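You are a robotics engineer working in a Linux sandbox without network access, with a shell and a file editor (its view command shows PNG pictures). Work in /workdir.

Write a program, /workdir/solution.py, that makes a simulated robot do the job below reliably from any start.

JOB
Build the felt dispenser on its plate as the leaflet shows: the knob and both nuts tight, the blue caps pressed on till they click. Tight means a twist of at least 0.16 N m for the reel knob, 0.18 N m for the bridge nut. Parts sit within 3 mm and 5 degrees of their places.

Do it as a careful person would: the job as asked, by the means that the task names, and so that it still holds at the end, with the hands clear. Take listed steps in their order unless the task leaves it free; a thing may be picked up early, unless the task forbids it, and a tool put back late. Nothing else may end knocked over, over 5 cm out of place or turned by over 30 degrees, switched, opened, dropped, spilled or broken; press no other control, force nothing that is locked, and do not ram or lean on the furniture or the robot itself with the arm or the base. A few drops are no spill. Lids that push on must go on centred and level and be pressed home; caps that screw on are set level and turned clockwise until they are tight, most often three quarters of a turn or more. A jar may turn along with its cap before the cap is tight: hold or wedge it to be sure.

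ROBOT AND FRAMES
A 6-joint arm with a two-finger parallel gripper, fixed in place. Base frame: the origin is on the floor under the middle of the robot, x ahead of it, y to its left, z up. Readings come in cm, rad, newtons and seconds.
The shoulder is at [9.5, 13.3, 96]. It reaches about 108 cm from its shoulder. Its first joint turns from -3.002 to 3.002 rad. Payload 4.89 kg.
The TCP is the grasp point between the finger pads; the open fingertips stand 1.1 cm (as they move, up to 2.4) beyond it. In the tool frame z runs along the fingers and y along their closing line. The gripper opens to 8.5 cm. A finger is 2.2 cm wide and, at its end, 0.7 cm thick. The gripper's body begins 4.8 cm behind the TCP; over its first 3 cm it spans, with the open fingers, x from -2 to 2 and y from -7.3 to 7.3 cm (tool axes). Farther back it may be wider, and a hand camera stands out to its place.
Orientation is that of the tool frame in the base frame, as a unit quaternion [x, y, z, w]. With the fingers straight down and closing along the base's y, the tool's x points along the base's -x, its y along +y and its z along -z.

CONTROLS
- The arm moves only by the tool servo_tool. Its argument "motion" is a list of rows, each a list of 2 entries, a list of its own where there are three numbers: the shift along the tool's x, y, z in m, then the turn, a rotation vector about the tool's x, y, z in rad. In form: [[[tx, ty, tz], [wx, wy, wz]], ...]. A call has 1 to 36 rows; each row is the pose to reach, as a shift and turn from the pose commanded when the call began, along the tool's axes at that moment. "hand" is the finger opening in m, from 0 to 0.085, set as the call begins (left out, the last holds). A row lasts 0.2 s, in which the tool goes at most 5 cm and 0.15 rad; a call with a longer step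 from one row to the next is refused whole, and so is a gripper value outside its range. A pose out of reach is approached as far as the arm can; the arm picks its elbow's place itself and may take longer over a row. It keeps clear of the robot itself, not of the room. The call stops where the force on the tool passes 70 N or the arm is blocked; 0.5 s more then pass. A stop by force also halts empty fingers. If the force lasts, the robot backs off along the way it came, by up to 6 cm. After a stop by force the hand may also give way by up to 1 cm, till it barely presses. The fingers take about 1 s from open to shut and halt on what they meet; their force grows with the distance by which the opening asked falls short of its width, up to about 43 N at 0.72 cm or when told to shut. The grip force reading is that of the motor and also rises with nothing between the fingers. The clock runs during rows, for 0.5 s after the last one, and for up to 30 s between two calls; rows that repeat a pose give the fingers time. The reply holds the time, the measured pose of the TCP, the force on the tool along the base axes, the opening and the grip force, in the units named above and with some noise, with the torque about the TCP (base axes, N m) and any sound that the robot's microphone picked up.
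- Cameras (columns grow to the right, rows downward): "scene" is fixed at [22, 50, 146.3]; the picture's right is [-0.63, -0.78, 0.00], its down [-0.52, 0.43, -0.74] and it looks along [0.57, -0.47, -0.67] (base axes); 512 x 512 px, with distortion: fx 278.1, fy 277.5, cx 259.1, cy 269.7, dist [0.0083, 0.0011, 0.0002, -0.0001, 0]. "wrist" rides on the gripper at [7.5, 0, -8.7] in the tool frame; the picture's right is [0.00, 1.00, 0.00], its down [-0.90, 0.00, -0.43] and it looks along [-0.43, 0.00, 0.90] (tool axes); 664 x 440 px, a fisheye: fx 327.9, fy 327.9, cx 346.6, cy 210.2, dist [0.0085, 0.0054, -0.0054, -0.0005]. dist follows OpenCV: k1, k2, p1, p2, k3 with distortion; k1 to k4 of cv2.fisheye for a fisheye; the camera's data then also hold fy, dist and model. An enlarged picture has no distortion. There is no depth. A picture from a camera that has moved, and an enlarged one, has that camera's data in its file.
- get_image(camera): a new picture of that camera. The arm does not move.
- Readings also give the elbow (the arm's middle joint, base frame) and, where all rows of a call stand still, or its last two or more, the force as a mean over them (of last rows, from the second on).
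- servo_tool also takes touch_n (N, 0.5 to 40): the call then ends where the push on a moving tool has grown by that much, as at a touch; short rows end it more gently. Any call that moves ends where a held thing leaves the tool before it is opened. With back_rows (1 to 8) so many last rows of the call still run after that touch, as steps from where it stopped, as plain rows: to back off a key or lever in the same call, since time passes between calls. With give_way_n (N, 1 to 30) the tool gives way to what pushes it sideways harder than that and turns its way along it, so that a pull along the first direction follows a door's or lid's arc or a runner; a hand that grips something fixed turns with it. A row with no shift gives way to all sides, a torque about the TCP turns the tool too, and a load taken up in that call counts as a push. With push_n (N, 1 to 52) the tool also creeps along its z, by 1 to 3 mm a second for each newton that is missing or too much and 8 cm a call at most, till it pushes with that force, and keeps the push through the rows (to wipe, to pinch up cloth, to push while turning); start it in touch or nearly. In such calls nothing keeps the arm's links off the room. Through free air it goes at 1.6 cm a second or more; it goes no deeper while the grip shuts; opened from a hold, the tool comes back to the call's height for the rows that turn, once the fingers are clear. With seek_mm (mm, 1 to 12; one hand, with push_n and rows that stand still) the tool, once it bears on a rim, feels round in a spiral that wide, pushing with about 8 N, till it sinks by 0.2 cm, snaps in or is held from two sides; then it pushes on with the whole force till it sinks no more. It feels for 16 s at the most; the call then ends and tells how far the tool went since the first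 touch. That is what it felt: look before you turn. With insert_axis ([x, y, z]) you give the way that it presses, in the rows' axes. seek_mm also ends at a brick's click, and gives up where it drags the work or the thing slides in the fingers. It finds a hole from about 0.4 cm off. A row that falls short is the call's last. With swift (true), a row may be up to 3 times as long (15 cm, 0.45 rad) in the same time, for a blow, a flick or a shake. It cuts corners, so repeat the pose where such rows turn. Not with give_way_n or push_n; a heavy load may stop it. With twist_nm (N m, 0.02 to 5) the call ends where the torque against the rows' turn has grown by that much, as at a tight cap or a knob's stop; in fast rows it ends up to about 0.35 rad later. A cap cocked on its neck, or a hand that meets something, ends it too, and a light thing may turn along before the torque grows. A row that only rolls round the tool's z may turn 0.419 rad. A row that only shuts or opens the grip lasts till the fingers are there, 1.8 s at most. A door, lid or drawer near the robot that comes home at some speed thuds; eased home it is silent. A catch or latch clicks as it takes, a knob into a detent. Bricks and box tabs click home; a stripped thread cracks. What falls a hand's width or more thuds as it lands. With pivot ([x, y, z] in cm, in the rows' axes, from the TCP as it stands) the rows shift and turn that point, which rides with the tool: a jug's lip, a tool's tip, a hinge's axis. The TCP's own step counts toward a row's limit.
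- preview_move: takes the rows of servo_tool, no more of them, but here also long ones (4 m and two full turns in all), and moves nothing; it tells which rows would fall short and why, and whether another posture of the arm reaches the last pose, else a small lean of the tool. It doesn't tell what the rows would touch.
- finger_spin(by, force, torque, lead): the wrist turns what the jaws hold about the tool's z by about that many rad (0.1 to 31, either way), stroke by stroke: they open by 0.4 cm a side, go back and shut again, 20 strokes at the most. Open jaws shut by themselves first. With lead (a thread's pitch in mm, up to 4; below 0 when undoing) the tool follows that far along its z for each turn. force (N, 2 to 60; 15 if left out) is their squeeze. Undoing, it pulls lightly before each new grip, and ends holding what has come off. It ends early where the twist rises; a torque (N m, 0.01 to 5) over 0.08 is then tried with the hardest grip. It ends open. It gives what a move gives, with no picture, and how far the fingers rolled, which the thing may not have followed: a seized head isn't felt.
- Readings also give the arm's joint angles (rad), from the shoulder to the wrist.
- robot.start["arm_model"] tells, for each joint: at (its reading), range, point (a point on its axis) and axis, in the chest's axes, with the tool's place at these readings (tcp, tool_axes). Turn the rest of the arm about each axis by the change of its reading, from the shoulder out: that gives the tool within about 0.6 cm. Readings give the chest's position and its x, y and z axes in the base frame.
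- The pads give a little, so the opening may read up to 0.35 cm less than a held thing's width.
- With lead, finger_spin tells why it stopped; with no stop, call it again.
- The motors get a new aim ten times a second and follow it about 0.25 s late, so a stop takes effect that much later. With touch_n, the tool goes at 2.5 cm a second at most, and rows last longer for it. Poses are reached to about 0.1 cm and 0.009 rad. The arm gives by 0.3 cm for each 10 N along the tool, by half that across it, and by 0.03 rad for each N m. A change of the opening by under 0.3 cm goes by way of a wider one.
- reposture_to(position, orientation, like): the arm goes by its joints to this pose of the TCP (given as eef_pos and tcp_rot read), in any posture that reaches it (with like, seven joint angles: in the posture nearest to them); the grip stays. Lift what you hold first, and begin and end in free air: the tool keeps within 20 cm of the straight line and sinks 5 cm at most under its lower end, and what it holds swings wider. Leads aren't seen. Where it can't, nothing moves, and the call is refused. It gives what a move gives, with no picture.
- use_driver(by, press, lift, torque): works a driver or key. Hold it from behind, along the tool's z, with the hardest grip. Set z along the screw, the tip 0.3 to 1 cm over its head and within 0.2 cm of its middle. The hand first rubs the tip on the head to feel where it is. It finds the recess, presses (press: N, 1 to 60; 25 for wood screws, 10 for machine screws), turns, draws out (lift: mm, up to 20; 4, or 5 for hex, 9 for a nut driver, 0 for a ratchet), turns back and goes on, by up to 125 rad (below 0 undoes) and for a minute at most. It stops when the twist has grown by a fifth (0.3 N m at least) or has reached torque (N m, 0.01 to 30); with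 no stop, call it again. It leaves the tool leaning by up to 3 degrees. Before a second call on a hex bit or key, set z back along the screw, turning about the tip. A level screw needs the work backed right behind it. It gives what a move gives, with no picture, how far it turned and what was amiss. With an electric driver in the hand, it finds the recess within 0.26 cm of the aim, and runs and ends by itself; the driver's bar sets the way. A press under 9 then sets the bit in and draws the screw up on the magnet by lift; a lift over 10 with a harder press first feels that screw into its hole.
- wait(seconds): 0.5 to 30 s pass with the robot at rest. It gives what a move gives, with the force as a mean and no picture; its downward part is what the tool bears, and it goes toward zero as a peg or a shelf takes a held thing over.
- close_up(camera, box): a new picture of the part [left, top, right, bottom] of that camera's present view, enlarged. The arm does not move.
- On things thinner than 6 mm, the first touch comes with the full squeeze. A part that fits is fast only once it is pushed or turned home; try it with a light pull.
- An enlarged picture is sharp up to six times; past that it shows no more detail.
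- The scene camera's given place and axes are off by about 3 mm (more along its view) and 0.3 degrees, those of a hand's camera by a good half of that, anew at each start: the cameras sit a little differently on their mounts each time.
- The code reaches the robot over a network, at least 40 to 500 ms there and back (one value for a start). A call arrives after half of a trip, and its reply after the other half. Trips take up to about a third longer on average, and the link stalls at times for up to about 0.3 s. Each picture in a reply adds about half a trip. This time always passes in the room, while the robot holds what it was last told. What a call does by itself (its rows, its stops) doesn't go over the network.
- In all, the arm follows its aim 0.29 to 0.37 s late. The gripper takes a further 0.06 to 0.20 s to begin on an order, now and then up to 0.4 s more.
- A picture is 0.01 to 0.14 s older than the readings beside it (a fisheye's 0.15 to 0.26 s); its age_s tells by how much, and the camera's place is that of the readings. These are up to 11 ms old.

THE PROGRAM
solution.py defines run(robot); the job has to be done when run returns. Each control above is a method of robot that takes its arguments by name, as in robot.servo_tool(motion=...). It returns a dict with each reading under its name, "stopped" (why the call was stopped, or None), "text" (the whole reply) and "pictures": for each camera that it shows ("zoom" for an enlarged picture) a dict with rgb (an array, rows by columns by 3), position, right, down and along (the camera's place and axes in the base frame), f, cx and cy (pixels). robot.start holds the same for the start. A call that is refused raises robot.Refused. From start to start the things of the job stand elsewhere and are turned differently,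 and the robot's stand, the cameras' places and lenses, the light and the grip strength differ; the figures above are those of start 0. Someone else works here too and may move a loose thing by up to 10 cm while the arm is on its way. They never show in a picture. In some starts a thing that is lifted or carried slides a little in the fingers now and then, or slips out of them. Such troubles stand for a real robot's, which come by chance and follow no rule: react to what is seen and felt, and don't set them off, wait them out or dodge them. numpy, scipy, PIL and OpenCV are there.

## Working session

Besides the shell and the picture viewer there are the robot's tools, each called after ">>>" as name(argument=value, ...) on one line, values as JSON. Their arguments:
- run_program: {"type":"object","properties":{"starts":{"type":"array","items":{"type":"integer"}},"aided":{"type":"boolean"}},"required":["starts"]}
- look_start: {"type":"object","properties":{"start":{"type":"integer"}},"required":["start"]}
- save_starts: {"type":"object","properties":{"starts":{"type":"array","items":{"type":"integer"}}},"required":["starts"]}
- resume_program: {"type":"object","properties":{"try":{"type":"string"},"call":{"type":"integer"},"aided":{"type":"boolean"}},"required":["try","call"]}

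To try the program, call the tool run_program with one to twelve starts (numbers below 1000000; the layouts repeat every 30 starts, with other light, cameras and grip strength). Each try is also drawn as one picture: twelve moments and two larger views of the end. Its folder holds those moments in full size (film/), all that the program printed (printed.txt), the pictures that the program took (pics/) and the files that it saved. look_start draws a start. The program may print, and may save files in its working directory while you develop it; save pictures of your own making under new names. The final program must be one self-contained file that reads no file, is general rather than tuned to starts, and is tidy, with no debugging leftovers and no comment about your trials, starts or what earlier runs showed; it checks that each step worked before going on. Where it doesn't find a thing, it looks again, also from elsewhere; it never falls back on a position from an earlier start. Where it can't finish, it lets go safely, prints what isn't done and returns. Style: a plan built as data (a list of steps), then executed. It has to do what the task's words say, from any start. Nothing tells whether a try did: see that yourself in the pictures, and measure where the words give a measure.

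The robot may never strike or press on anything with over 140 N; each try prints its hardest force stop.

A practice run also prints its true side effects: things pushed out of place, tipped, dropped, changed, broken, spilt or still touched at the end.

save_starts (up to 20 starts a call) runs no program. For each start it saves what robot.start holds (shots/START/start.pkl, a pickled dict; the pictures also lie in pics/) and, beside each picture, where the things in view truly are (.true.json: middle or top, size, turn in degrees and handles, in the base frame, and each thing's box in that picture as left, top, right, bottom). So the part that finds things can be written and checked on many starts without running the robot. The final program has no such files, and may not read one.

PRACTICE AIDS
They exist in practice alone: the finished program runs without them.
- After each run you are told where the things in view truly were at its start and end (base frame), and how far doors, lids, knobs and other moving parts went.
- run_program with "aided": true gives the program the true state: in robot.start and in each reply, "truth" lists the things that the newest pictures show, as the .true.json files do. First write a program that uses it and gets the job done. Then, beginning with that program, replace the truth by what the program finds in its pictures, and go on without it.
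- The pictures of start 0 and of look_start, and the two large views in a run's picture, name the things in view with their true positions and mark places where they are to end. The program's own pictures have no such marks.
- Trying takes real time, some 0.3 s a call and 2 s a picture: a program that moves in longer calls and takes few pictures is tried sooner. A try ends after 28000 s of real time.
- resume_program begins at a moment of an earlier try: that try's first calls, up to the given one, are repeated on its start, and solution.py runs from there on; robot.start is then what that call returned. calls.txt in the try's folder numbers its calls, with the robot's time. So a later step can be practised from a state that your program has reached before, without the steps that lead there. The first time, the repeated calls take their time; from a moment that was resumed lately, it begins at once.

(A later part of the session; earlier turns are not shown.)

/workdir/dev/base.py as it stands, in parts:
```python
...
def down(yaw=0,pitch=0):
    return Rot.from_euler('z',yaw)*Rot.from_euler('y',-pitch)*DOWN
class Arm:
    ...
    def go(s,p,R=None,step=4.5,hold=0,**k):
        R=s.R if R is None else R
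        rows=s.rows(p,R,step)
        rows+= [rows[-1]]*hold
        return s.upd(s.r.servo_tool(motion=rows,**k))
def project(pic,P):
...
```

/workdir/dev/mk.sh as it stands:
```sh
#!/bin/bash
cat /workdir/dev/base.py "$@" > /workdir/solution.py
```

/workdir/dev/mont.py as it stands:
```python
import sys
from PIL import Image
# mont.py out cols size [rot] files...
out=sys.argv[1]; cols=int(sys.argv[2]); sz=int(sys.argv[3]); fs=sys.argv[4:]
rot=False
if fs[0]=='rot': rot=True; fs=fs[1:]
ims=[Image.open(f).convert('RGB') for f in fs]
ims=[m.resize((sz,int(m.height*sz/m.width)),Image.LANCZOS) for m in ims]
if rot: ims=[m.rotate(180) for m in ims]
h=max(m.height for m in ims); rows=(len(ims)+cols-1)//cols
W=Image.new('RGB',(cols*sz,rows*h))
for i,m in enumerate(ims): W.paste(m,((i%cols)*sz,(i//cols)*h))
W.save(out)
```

View /workdir/pics/l2.png

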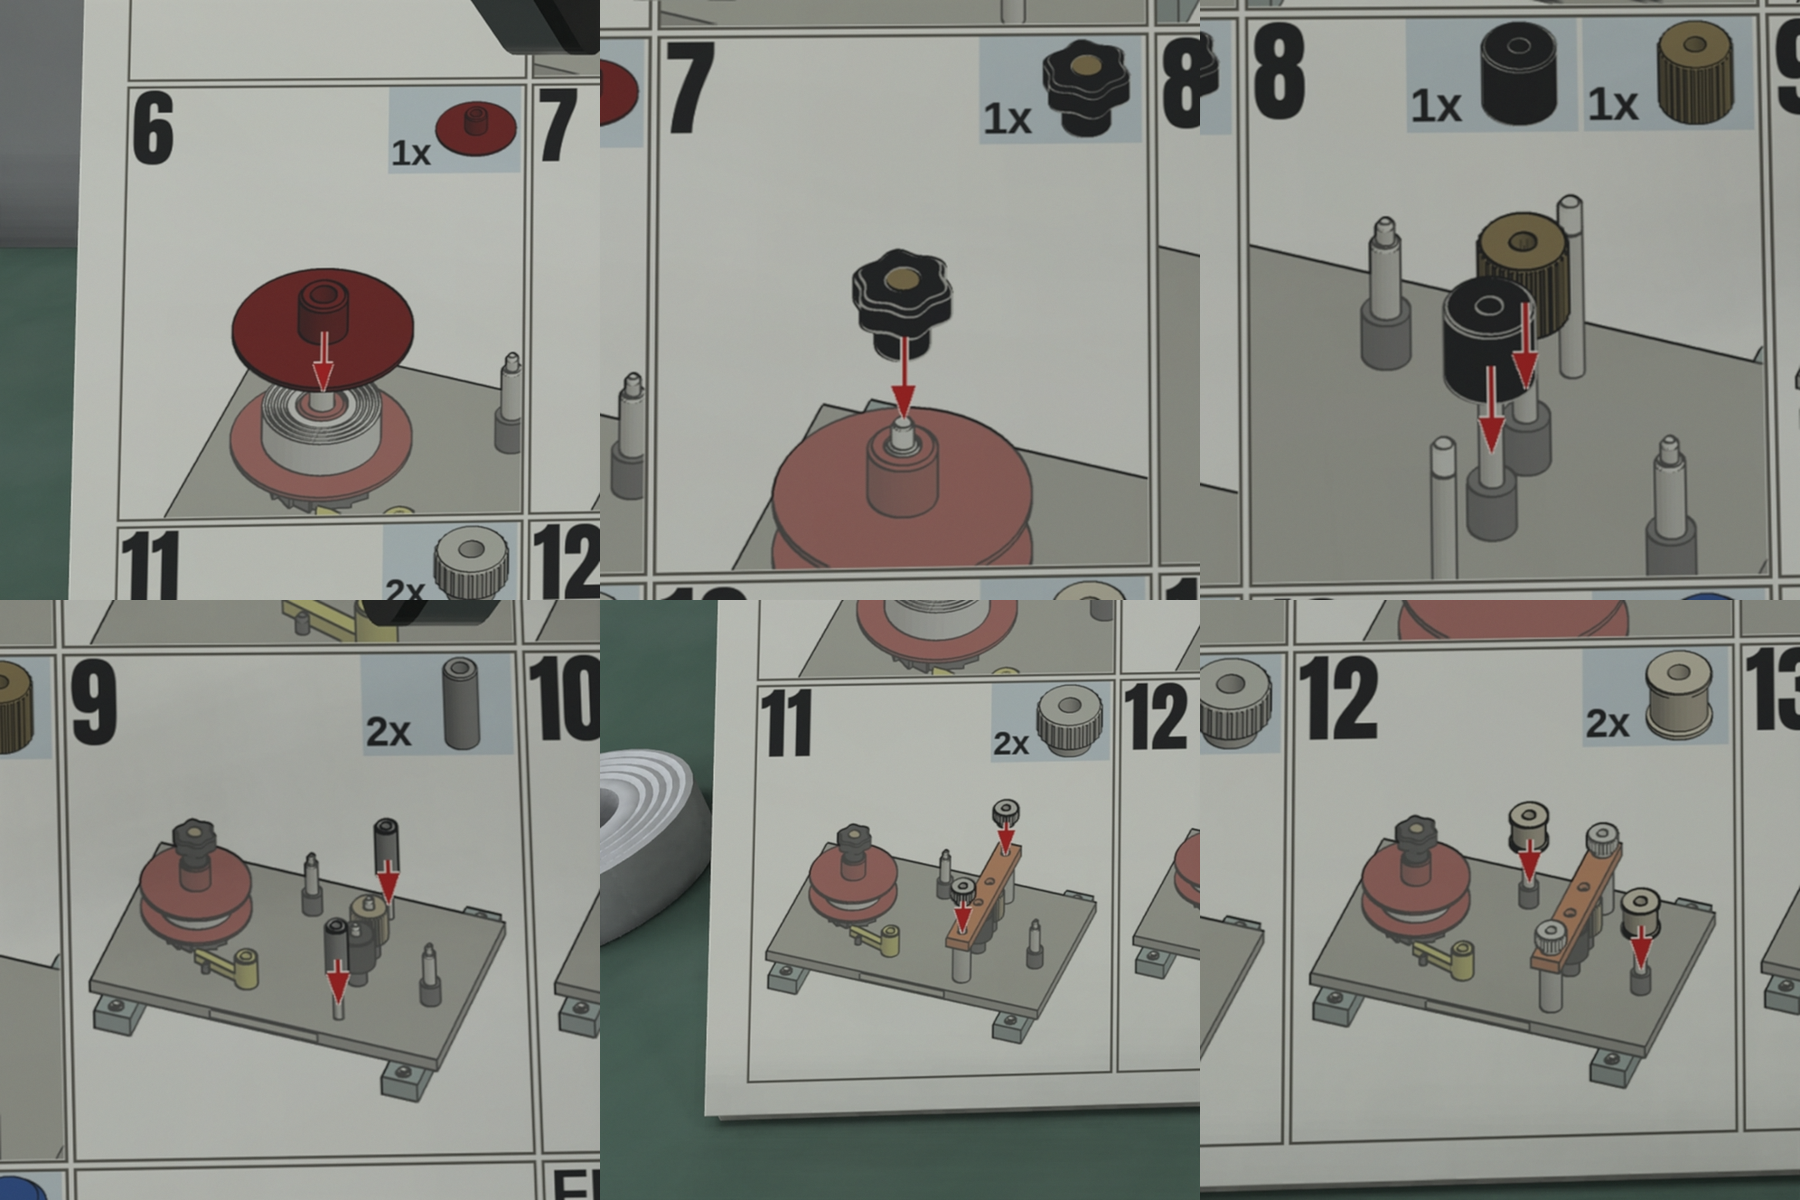

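View /workdir/pics/l3.png

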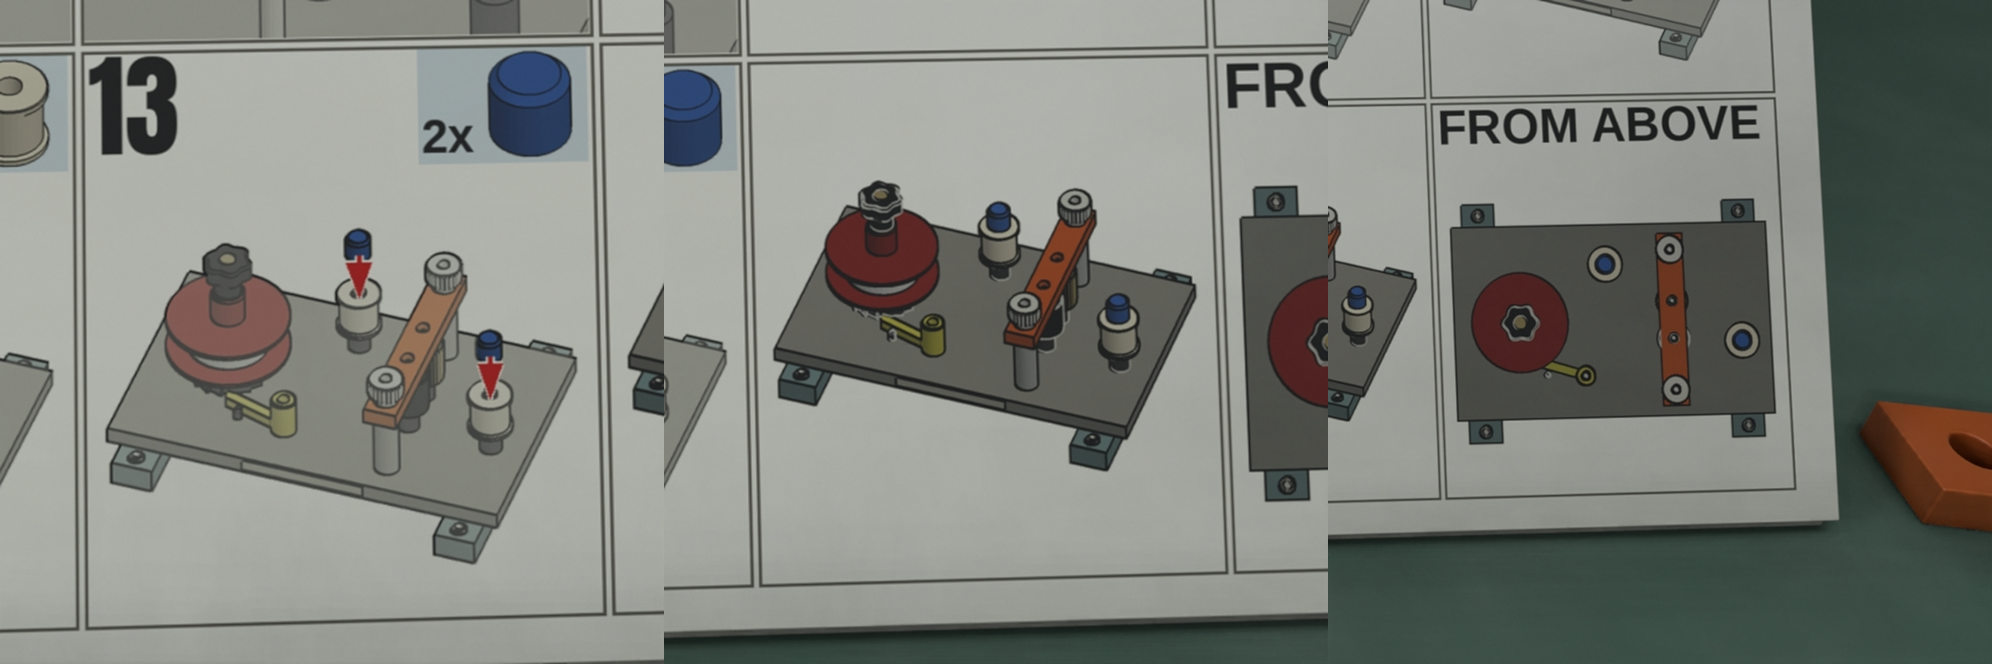

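```bash
cd /workdir/runs/005_start0/pics; ls; cat ../calls.txt | tail -9
```

```text
000_scene.json
000_scene.png
000_wrist.json
000_wrist.png
003_zoom.json
003_zoom.png
004_zoom.json
004_zoom.png
005_zoom.json
005_zoom.png
006_zoom.json
006_zoom.png
007_zoom.json
007_zoom.png
009_zoom.json
009_zoom.png
010_zoom.json
010_zoom.png
011_zoom.json
011_zoom.png
012_zoom.json
012_zoom.png
013_zoom.json
013_zoom.png
015_wrist.json
015_wrist.png
016_zoom.json
016_zoom.png
017_zoom.json
017_zoom.png
018_zoom.json
018_zoom.png
019_zoom.json
019_zoom.png
020_zoom.json
020_zoom.png
11 5.9 s close_up
12 6.1 s close_up
13 8.0 s servo_tool
14 8.2 s get_image
15 8.4 s close_up
16 8.6 s close_up
17 8.8 s close_up
18 9.1 s close_up
19 9.3 s close_up
```

```bash
cd /workdir/runs/005_start0/pics; python3 /workdir/dev/mont.py /workdir/pics/l1.png 3 600 rot 016_zoom.png 017_zoom.png 018_zoom.png 019_zoom.png 020_zoom.png 013_zoom.png
```

```text
(no output)
```

View /workdir/pics/l1.png

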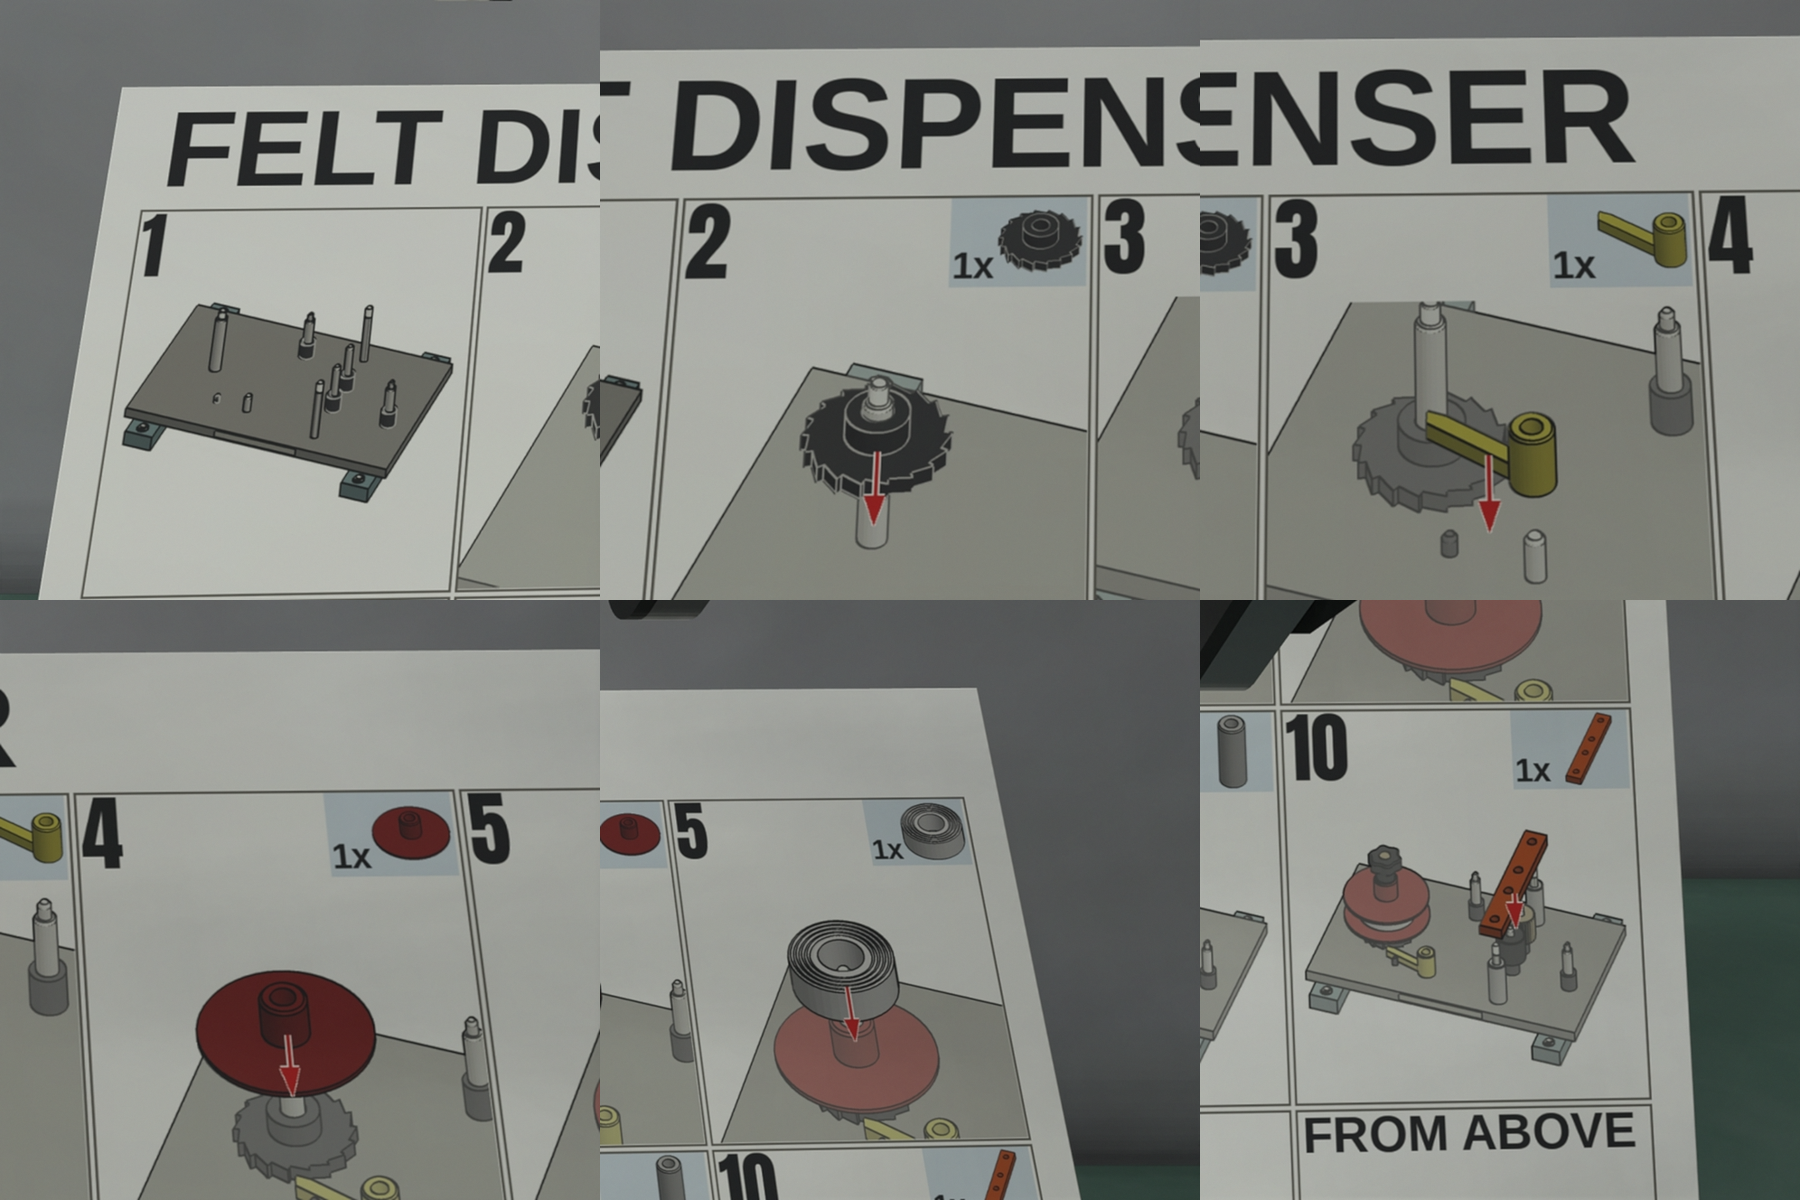

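```bash
cd /workdir; python3 - <<'E'
import json,collections,pickle,numpy as np
S=collections.defaultdict(collections.Counter)
for i in range(30):
    th={}
    for c in('scene','wrist'):
        for t in json.load(open(f'shots/{i}/pics/000_{c}.true.json'))['things']:
            th[(t['name'],tuple(t['centre']))]=t
    s=pickle.load(open(f'shots/{i}/start.pkl','rb'))
    C=np.array([t['centre'] for t in th.values()])
    print(i,len(th),'x',C[:,0].min(),C[:,0].max(),'y',C[:,1].min(),C[:,1].max(),'z',min(t['foot_top_z'][0] for t in th.values()),'eef',s['eef_pos'],np.round(s['tcp_rot'],2),'chest',s['chest position'],'sc',s['pictures']['scene']['position'], 'f',s['pictures']['wrist']['f'],s['pictures']['wrist']['rgb'].shape[:2])
    for t in th.values():
        S[t['name']][(tuple(t['size']),t['tilt'])]+=1
for k,v in S.items(): print(k,dict(v))
E
```

```text
0 16 x 54.0 95.9 y -45.8 32.0 z 74.0 eef [54.63, 1.1, 108.4] [0. 1. 0. 0.] chest [0.01, -0.0, 96.0] sc [ 22.   50.  146.3] f 327.9 (440, 664)
1 16 x -3.3 75.4 y -94.2 -17.0 z 74.0 eef [8.62, -48.18, 106.34] [0. 1. 0. 0.] chest [0.01, -0.01, 96.0] sc [ 40.  -50.  146.3] f 327.9 (440, 664)
2 16 x 40.8 75.3 y -36.9 42.4 z 74.0 eef [51.65, -26.37, 107.27] [0. 1. 0. 0.] chest [-0.0, 0.0, 95.99] sc [  5.   50.  130.3] f 327.9 (440, 664)
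3 16 x 50.1 89.2 y -53.1 33.4 z 74.0 eef [41.19, 29.45, 102.9] [-0.  1.  0. -0.] chest [0.02, -0.02, 96.01] sc [ 40.  -50.  130.3] f 327.9 (440, 664)
4 16 x 48.2 80.5 y -33.2 42.0 z 74.0 eef [49.47, -27.61, 113.04] [0. 1. 0. 0.] chest [0.01, -0.01, 96.01] sc [ 22.   50.  130.3] f 327.9 (440, 664)
5 16 x 42.3 84.4 y -44.8 51.1 z 74.0 eef [59.52, 2.75, 110.17] [0. 1. 0. 0.] chest [0.01, 0.0, 96.0] sc [  5.   50.  130.3] f 327.9 (440, 664)
6 16 x 54.8 87.8 y -49.2 37.2 z 74.0 eef [49.36, -22.36, 106.5] [-0.  1. -0.  0.] chest [0.01, -0.01, 96.0] sc [ 22.   65.  146.3] f 327.9 (440, 664)
7 16 x 50.3 83.5 y -32.7 53.8 z 74.0 eef [57.53, 23.57, 110.24] [0. 1. 0. 0.] chest [-0.01, 0.0, 95.99] sc [  5.   50.  146.3] f 327.9 (440, 664)
8 16 x 39.6 72.5 y -60.0 38.5 z 74.0 eef [55.85, -4.81, 113.47] [0. 1. 0. 0.] chest [-0.01, 0.01, 96.02] sc [  5.  -50.  146.3] f 327.9 (440, 664)
9 16 x 20.7 93.1 y -83.0 -20.6 z 74.0 eef [43.81, -29.61, 113.16] [0. 1. 0. 0.] chest [0.01, 0.02, 95.99] sc [ 40.  -65.  146.3] f 327.9 (440, 664)
10 16 x 0.6 76.8 y 23.2 92.6 z 74.0 eef [1.98, 54.53, 103.58] [0. 1. 0. 0.] chest [0.01, -0.0, 95.99] sc [ 40.   50.  146.3] f 327.9 (440, 664)
11 16 x 45.4 78.5 y -45.3 33.1 z 74.0 eef [59.36, 8.45, 106.09] [0. 1. 0. 0.] chest [0.0, -0.01, 95.99] sc [ 22.  -65.  146.3] f 327.9 (440, 664)
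12 16 x 41.5 79.9 y -42.0 45.9 z 74.0 eef [55.58, -27.61, 112.75] [0. 1. 0. 0.] chest [-0.0, -0.0, 96.01] sc [ 22.   50.  146.3] f 327.9 (440, 664)
13 16 x 5.5 83.0 y -88.5 -17.0 z 74.0 eef [18.59, -52.18, 107.54] [0. 1. 0. 0.] chest [-0.0, -0.01, 95.99] sc [ 40.  -65.  146.3] f 327.9 (440, 664)
14 16 x 40.7 74.0 y -29.6 53.3 z 74.0 eef [37.14, 28.42, 107.49] [0. 1. 0. 0.] chest [-0.01, -0.01, 95.99] sc [  5.  -50.  130.3] f 327.9 (440, 664)
15 16 x 56.3 95.7 y -53.4 41.7 z 74.0 eef [58.0, 2.07, 110.17] [0. 1. 0. 0.] chest [0.01, -0.01, 96.0] sc [  5.  -65.  146.3] f 327.9 (440, 664)
16 16 x 54.7 90.0 y -49.4 42.9 z 74.0 eef [50.46, -19.42, 108.33] [-0.  1.  0.  0.] chest [0.01, -0.01, 96.0] sc [  5.  -50.  130.3] f 327.9 (440, 664)
17 16 x 49.2 85.4 y -38.4 55.2 z 74.0 eef [57.89, -4.27, 111.72] [0. 1. 0. 0.] chest [-0.02, 0.01, 96.02] sc [ 22.   50.  130.3] f 327.9 (440, 664)
18 16 x 44.0 78.7 y -21.3 42.8 z 74.0 eef [60.11, -9.93, 102.66] [0. 1. 0. 0.] chest [-0.0, -0.01, 96.01] sc [ 22.   65.  146.3] f 327.9 (440, 664)
19 16 x 39.4 70.6 y -43.0 51.7 z 74.0 eef [56.01, 2.89, 109.99] [0. 1. 0. 0.] chest [0.01, 0.01, 95.99] sc [  5.   65.  146.3] f 327.9 (440, 664)
20 16 x 42.8 80.5 y -42.2 41.9 z 74.0 eef [48.0, -33.87, 106.33] [0. 1. 0. 0.] chest [0.01, -0.01, 96.0] sc [  5.   65.  146.3] f 327.9 (440, 664)
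21 16 x 55.0 93.5 y -46.5 42.4 z 74.0 eef [46.21, 12.32, 112.45] [0. 1. 0. 0.] chest [-0.01, -0.0, 96.02] sc [  5.  -50.  146.3] f 327.9 (440, 664)
22 16 x 55.5 89.0 y -52.3 42.5 z 74.0 eef [44.82, -18.54, 107.84] [-0.  1. -0.  0.] chest [0.01, 0.01, 95.99] sc [  5.  -50.  130.3] f 327.9 (440, 664)
23 16 x 44.7 82.7 y -51.5 40.4 z 74.0 eef [54.21, -16.58, 109.69] [0. 1. 0. 0.] chest [-0.0, 0.0, 95.99] sc [ 40.   65.  130.3] f 327.9 (440, 664)
24 16 x 60.0 91.4 y -58.7 39.1 z 74.0 eef [55.61, -6.95, 108.72] [0. 1. 0. 0.] chest [0.0, 0.0, 95.99] sc [  5.  -50.  146.3] f 327.9 (440, 664)
25 16 x 52.4 85.1 y -41.2 59.4 z 74.0 eef [49.15, -6.84, 104.86] [-0.  1. -0.  0.] chest [-0.02, -0.0, 96.01] sc [ 22.   50.  146.3] f 327.9 (440, 664)
26 16 x 54.1 96.4 y -45.6 47.5 z 74.0 eef [53.86, 15.58, 110.86] [0. 1. 0. 0.] chest [0.02, -0.01, 95.99] sc [ 22.   50.  130.3] f 327.9 (440, 664)
27 16 x 43.1 80.8 y -27.8 43.5 z 74.0 eef [54.89, -11.36, 113.05] [0. 1. 0. 0.] chest [0.0, 0.01, 96.0] sc [ 22.   50.  130.3] f 327.9 (440, 664)
28 16 x 49.7 86.5 y -46.4 53.2 z 74.0 eef [51.02, -8.65, 105.93] [0. 1. 0. 0.] chest [-0.01, 0.01, 96.01] sc [  5.   50.  146.3] f 327.9 (440, 664)
29 16 x 49.6 86.3 y -40.1 50.9 z 74.0 eef [43.57, -17.86, 105.28] [-0.  1. -0.  0.] chest [0.01, 0.01, 95.99] sc [  5.   50.  130.3] f 327.9 (440, 664)
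ratchet wheel {((5.8, 5.8, 2.0), 0): 30}
pawl {((6.0, 1.8, 2.8), 0): 30}
reel flange {((8.8, 8.8, 2.6), 0): 60}
felt reel {((5.8, 5.8, 2.2), 0): 30}
guide roller {((3.0, 3.0, 3.0), 0): 60}
spacer {((1.8, 1.8, 5.0), 0): 60}
knurled roller {((3.0, 3.0, 3.0), 0): 30}
pinch roller {((3.0, 3.0, 3.0), 1): 1, ((3.0, 3.0, 3.0), 0): 29}
bridge bar {((2.4, 15.2, 1.2), 0): 30}
reel knob {((3.5, 3.2, 2.9), 0): 30}
axle cap {((1.8, 1.8, 1.7), 0): 58}
bridge nut {((2.6, 2.6, 2.0), 0): 32}
```

```bash
cd /workdir; python3 dev/mont.py pics/s12.png 4 420 $(for i in 1 2 3 4 5 6 7 8 9 10 11 12; do echo shots/$i/pics/000_scene.png; done)
```

```text
(no output)
```

View /workdir/pics/s12.png

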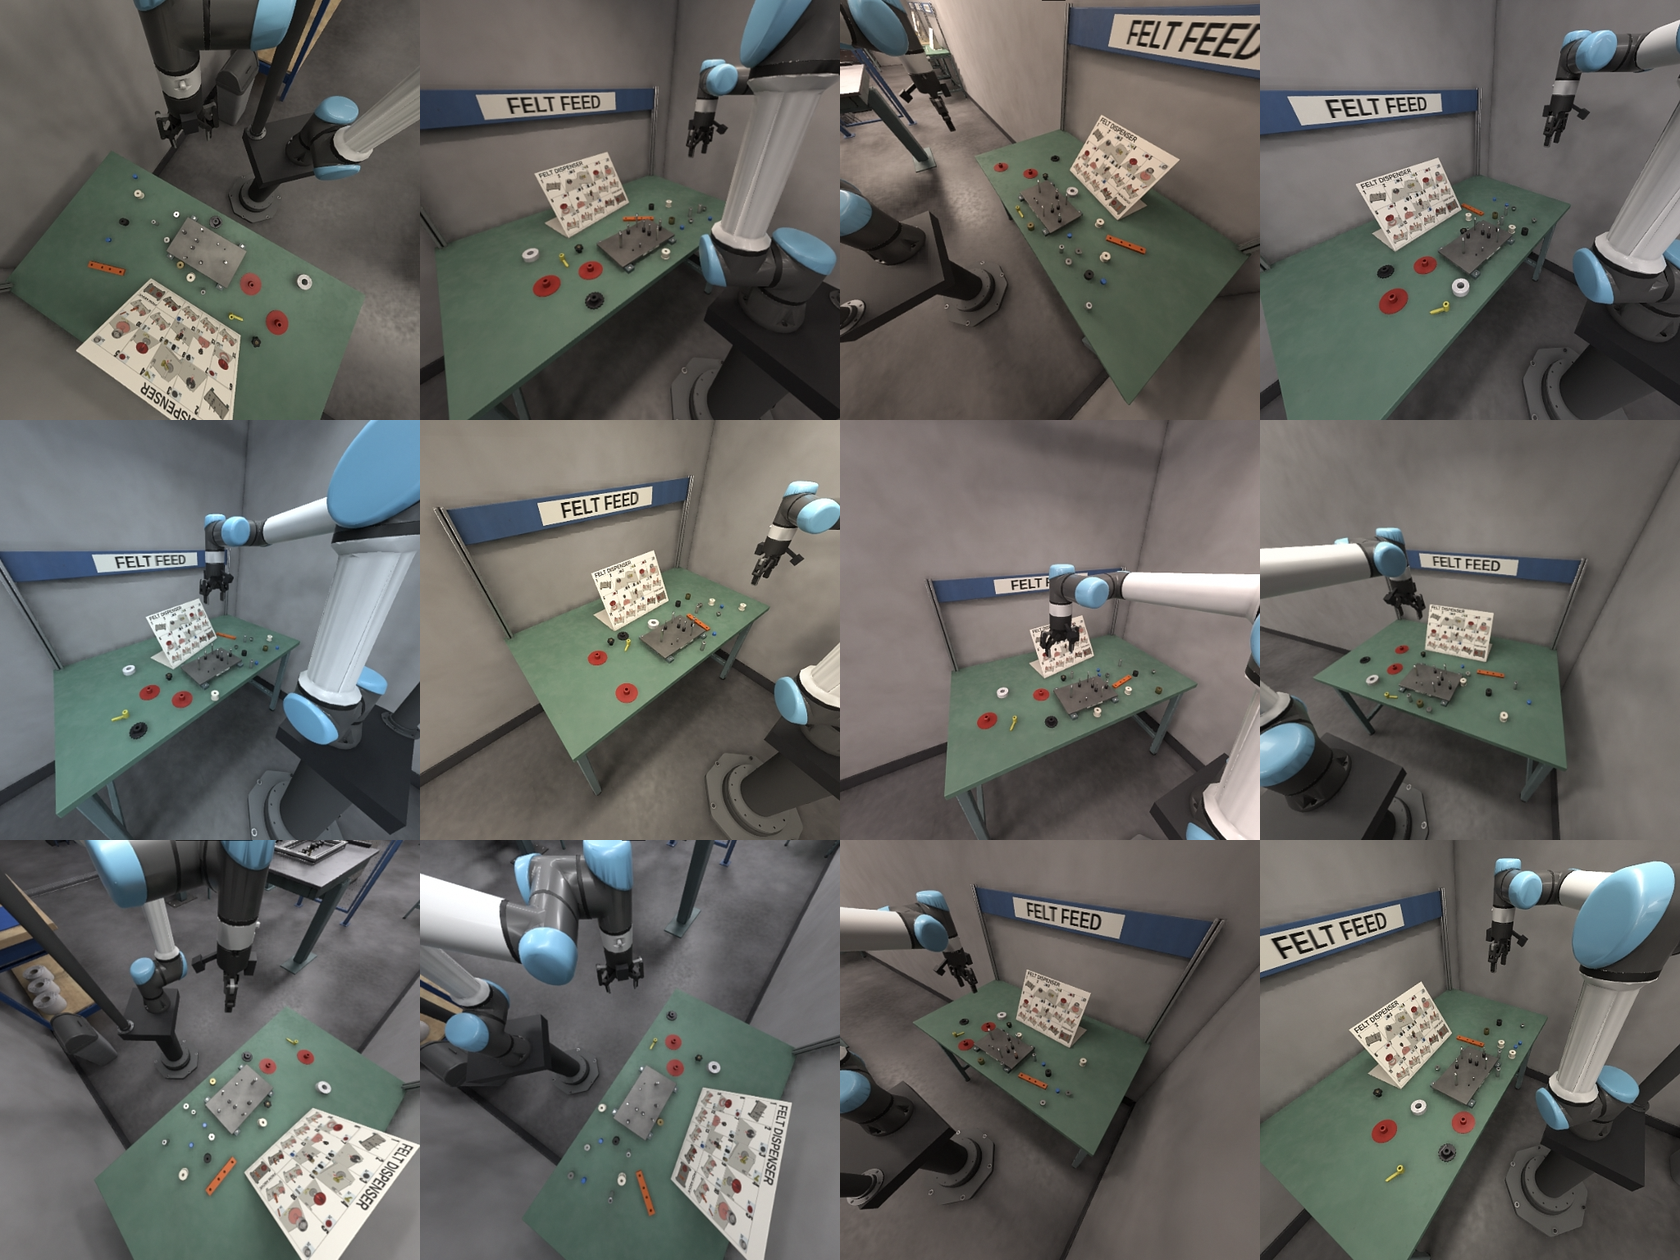

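```bash
cd /workdir
cat >> dev/base.py <<'E'
def zoom_at(robot,a,P,half_px,wp=None):
    """close-up around world point P; wp: a wrist pic from this pose"""
    u,v=project(wp,np.array(P,float))[0]
    u=min(max(u,half_px),664-half_px); v=min(max(v,half_px),440-half_px)
    return robot.close_up(camera='wrist',box=[int(u-half_px),int(v-half_px),int(u+half_px),int(v+half_px)])['pictures']['zoom']
def campose(target,dist,yaw,pitch,off=0.0):
    """TCP pose so that the camera looks at target from dist"""
    R=down(yaw,pitch); al=R.apply([-0.4308+off,0,0.9024]); al/=np.linalg.norm(al)
    return np.array(target,float)-dist*al-R.apply([7.5,0,-8.7]),R
E
cat > dev/t1.py <<'E'
def run(robot):
    a=Arm(robot); log=[]
    C=[69,-4,79]
    for yaw,pitch,d in [(0,-0.44,34),(0,0,30),(0,0.5,32),(1.0,0,30),(1.57,0.4,32),(2.4,0,30),(1.2,-0.2,34),(0,0,34),(-1.0,0,30),(-1.57,0.4,32),(-2.3,0,30)]:
        p,R=campose(C,d,yaw,pitch)
        r=a.go(p,R,hold=3)
        w=robot.get_image(camera='wrist'); wp=w['pictures']['wrist']
        z=zoom_at(robot,a,C,190,wp)
        z2=zoom_at(robot,a,[69,-12,80],95,wp)
        z3=zoom_at(robot,a,[68,4,79],95,wp)
        Rc=np.array([wp['right'],wp['down'],wp['along']]).T
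        print(np.round(p,2),r['eef_pos'],np.round((R.inv()*a.R).as_rotvec(),4),'cam in tool',np.round(a.R.inv().apply(wp['position']-a.p),3),np.round(a.R.inv().as_matrix()@Rc,4).tolist(),r['stopped'])
        log.append(dict(r={k:v for k,v in r.items() if k!='pictures'},w=wp,z=[z,z2,z3]))
    print(w.keys(), w['text'])
    pickle.dump(log,open('log.pkl','wb'))
E
dev/mk.sh dev/t1.py
```

```text
(no output)
```

>>> run_program(starts=[0])

```text
start 0: the program ran to its end; ended at 39 s after 55 calls; force stops 0; side effects: none; picture: runs/006_start0/film.png
truly, at the start (base frame, cm): ratchet wheel middle [54.3, 7.7, 75.0], turned 51.0 degrees; pawl middle [84.0, 17.4, 75.4], turned -86.0 degrees; reel flange middle [64.7, 18.6, 75.3], turned 172.0 degrees; reel flange middle [78.2, 32.0, 75.3], turned 152.0 degrees; felt reel middle [95.9, 23.0, 75.1], turned -4.0 degrees; guide roller middle [75.4, -33.2, 75.5], turned 12.0 degrees; spacer middle [76.2, -45.8, 76.5], turned -89.0 degrees; guide roller middle [59.6, -45.5, 75.5], turned 12.0 degrees; spacer middle [54.0, -33.5, 76.5], turned 145.0 degrees; knurled roller middle [55.2, -13.0, 75.5], turned 165.0 degrees; pinch roller middle [75.9, -20.9, 75.5], turned 124.0 degrees; bridge bar middle [90.7, -37.1, 74.6], turned 172.0 degrees; reel knob middle [59.6, 28.8, 75.5], turned -120.0 degrees; axle cap middle [59.8, -22.5, 74.8], turned 178.0 degrees; bridge nut middle [65.5, -37.2, 75.0], turned 178.0 degrees; axle cap middle [63.2, -27.8, 74.8], turned -34.0 degrees
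truly, at the end (base frame, cm): ratchet wheel middle [54.3, 7.7, 75.0], turned 51.0 degrees; pawl middle [84.0, 17.4, 75.4], turned -86.0 degrees; reel flange middle [64.7, 18.6, 75.3], turned 172.0 degrees; reel flange middle [78.2, 32.0, 75.3], turned 152.0 degrees; felt reel middle [95.9, 23.0, 75.1], turned -4.0 degrees; guide roller middle [75.4, -33.2, 75.5], turned 12.0 degrees; spacer middle [76.2, -45.8, 76.5], turned -89.0 degrees; guide roller middle [59.6, -45.5, 75.5], turned 12.0 degrees; spacer middle [54.0, -33.5, 76.5], turned 145.0 degrees; knurled roller middle [55.2, -13.0, 75.5], turned 165.0 degrees; pinch roller middle [75.9, -20.9, 75.5], turned 124.0 degrees; bridge bar middle [90.7, -37.1, 74.6], turned 172.0 degrees; reel knob middle [59.6, 28.8, 75.5], turned -120.0 degrees; axle cap middle [59.8, -22.5, 74.8], turned 178.0 degrees; bridge nut middle [65.5, -37.2, 75.0], turned 178.0 degrees; axle cap middle [63.2, -27.8, 74.8], turned -34.0 degrees
[ 71.9   -4.   101.93] [71.83, -4.08, 101.74] [ 0.     -0.0005  0.    ] cam in tool [ 7.454  0.07  -8.639] [[0.0005, -0.903, -0.4297], [1.0, 0.0007, -0.0003], [0.0006, -0.4297, 0.903]] None
[63.58 -4.   97.37] [63.67, -3.83, 97.39] [0. 0. 0.] cam in tool [ 7.49  0.07 -8.63] [[0.0011, -0.9024, -0.4308], [1.0, 0.0017, -0.0012], [0.0018, -0.4308, 0.9024]] None
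[53.81 -4.   93.69] [53.86, -4.01, 93.83] [-0.0005  0.0008 -0.0019] cam in tool [ 7.533  0.109 -8.64 ] [[0.0, -0.9026, -0.4303], [1.0, 0.0008, -0.0014], [0.0016, -0.4303, 0.9026]] None
[66.07 -8.56 97.37] [66.03, -8.68, 97.46] [ 0.001  -0.0018  0.0011] cam in tool [ 7.443  0.031 -8.643] [[0.0005, -0.9028, -0.4302], [1.0, 0.0006, -0.0003], [0.0005, -0.4301, 0.9028]] None
[ 68.99 -17.65  95.14] [68.92, -17.66, 95.08] [0.0058 0.0013 0.0009] cam in tool [ 7.454e+00 -5.000e-03 -8.631e+00] [[0.0003, -0.9035, -0.4287], [1.0, -0.0, 0.0006], [-0.0006, -0.4287, 0.9035]] None
[73.   -7.66 97.37] [73.09, -7.72, 97.36] [-0.0059 -0.0041 -0.0006] cam in tool [ 7.464 -0.047 -8.631] [[0.0013, -0.9028, -0.4301], [1.0, 0.0015, 0.0002], [0.0005, -0.43, 0.9028]] None
[ 68.04  -6.46 101.96] [67.88, -6.36, 101.99] [-0.0001 -0.0011 -0.0005] cam in tool [ 7.405 -0.027 -8.668] [[0.0011, -0.9034, -0.4287], [1.0, 0.0016, -0.0007], [0.0013, -0.4287, 0.9034]] None
[ 61.85  -4.   100.98] [61.92, -4.1, 100.9] [-0.002  0.     0.002] cam in tool [ 7.51   0.072 -8.66 ] [[0.0021, -0.9025, -0.4307], [1.0, 0.0022, 0.0003], [0.0007, -0.4307, 0.9026]] None
[66.07  0.56 97.37] [66.06, 0.58, 97.39] [-0.0045  0.0002 -0.0056] cam in tool [ 7.546  0.065 -8.639] [[0.0001, -0.9023, -0.4311], [1.0, 0.0009, -0.0015], [0.0017, -0.431, 0.9023]] None
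[68.99  9.65 95.14] [68.9, 9.7, 95.16] [-0.0005 -0.0028  0.0038] cam in tool [ 7.617  0.024 -8.681] [[0.0008, -0.9023, -0.4311], [1.0, 0.0006, 0.0007], [-0.0004, -0.4311, 0.9023]] None
[7.261e+01 5.000e-02 9.737e+01] [72.8, -0.11, 97.52] [-0.0028 -0.0035 -0.0034] cam in tool [ 7.600e+00  5.000e-03 -8.636e+00] [[0.0002, -0.9021, -0.4315], [1.0, 0.0003, -0.0001], [0.0001, -0.4316, 0.9021]] None
dict_keys(['stopped', 'text', 'taken', 'pictures']) taken
```

```bash
cd /workdir; ls runs/006_start0; python3 - <<'E'
import pickle,numpy as np
from PIL import Image
L=pickle.load(open('runs/006_start0/log.pkl','rb'))
W=Image.new('RGB',(664*3,664*2))
for k,(i,j) in enumerate([(0,0),(2,1),(2,2),(4,0),(9,1),(5,1)]):
    z=L[i]['z'][j]; W.paste(Image.fromarray(z['rgb']).rotate(180),((k%3)*664,(k//3)*664))
    print({a:b for a,b in z.items() if a!='rgb'})
W.save('pics/a.png')
print({a:b for a,b in L[0]['w'].items() if a!='rgb'})
E
```

```text
calls.txt
film
film.png
log.pkl
pics
printed.txt
solution.py
{'position': array([ 68.76,  -4.01, 112.73]), 'right': array([-7.e-04,  1.e+00, -3.e-04]), 'down': array([1.0e+00, 7.0e-04, 4.7e-03]), 'along': array([ 4.7e-03, -3.0e-04, -1.0e+00]), 'f': 442.7, 'cx': 333.2, 'cy': 332.3, 'age_s': 0.231}
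{'position': array([43.11, -3.92, 97.81]), 'right': array([-0.0013,  1.    , -0.0019]), 'down': array([0.5866, 0.0023, 0.8098]), 'along': array([ 8.098e-01, -1.000e-04, -5.866e-01]), 'f': 1002.2, 'cx': 624.0, 'cy': 306.5, 'age_s': 0.239}
{'position': array([43.11, -3.92, 97.81]), 'right': array([-0.0013,  1.    , -0.0019]), 'down': array([0.5866, 0.0023, 0.8098]), 'along': array([ 8.098e-01, -1.000e-04, -5.866e-01]), 'f': 1003.5, 'cx': 43.8, 'cy': 358.5, 'age_s': 0.226}
{'position': array([ 68.86, -27.87, 100.14]), 'right': array([-1.    ,  0.0034, -0.0045]), 'down': array([-0.0011,  0.6663,  0.7457]), 'along': array([ 0.0057,  0.7457, -0.6663]), 'f': 442.6, 'cx': 333.2, 'cy': 330.0, 'age_s': 0.209}
{'position': array([ 68.94,  20.1 , 100.17]), 'right': array([ 1.    , -0.0015,  0.002 ]), 'down': array([-0.0024, -0.6611,  0.7503]), 'along': array([ 2.000e-04, -7.503e-01, -6.611e-01]), 'f': 1037.8, 'cx': 330.5, 'cy': 142.7, 'age_s': 0.221}
{'position': array([ 78.69, -12.72, 105.96]), 'right': array([-0.6741, -0.7386,  0.0054]), 'down': array([-0.664 ,  0.609 ,  0.4338]), 'along': array([-0.3238,  0.2888, -0.901 ]), 'f': 984.2, 'cx': 82.5, 'cy': 525.1, 'age_s': 0.226}
{'position': array([ 68.76,  -4.01, 112.73]), 'right': array([-7.e-04,  1.e+00, -3.e-04]), 'down': array([1.0e+00, 7.0e-04, 4.7e-03]), 'along': array([ 4.7e-03, -3.0e-04, -1.0e+00]), 'f': 327.9, 'cx': 346.6, 'cy': 210.2, 'fy': 327.9, 'dist': array([ 0.0085,  0.0054, -0.0054, -0.0005]), 'model': 'fisheye', 'age_s': 0.21}
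```

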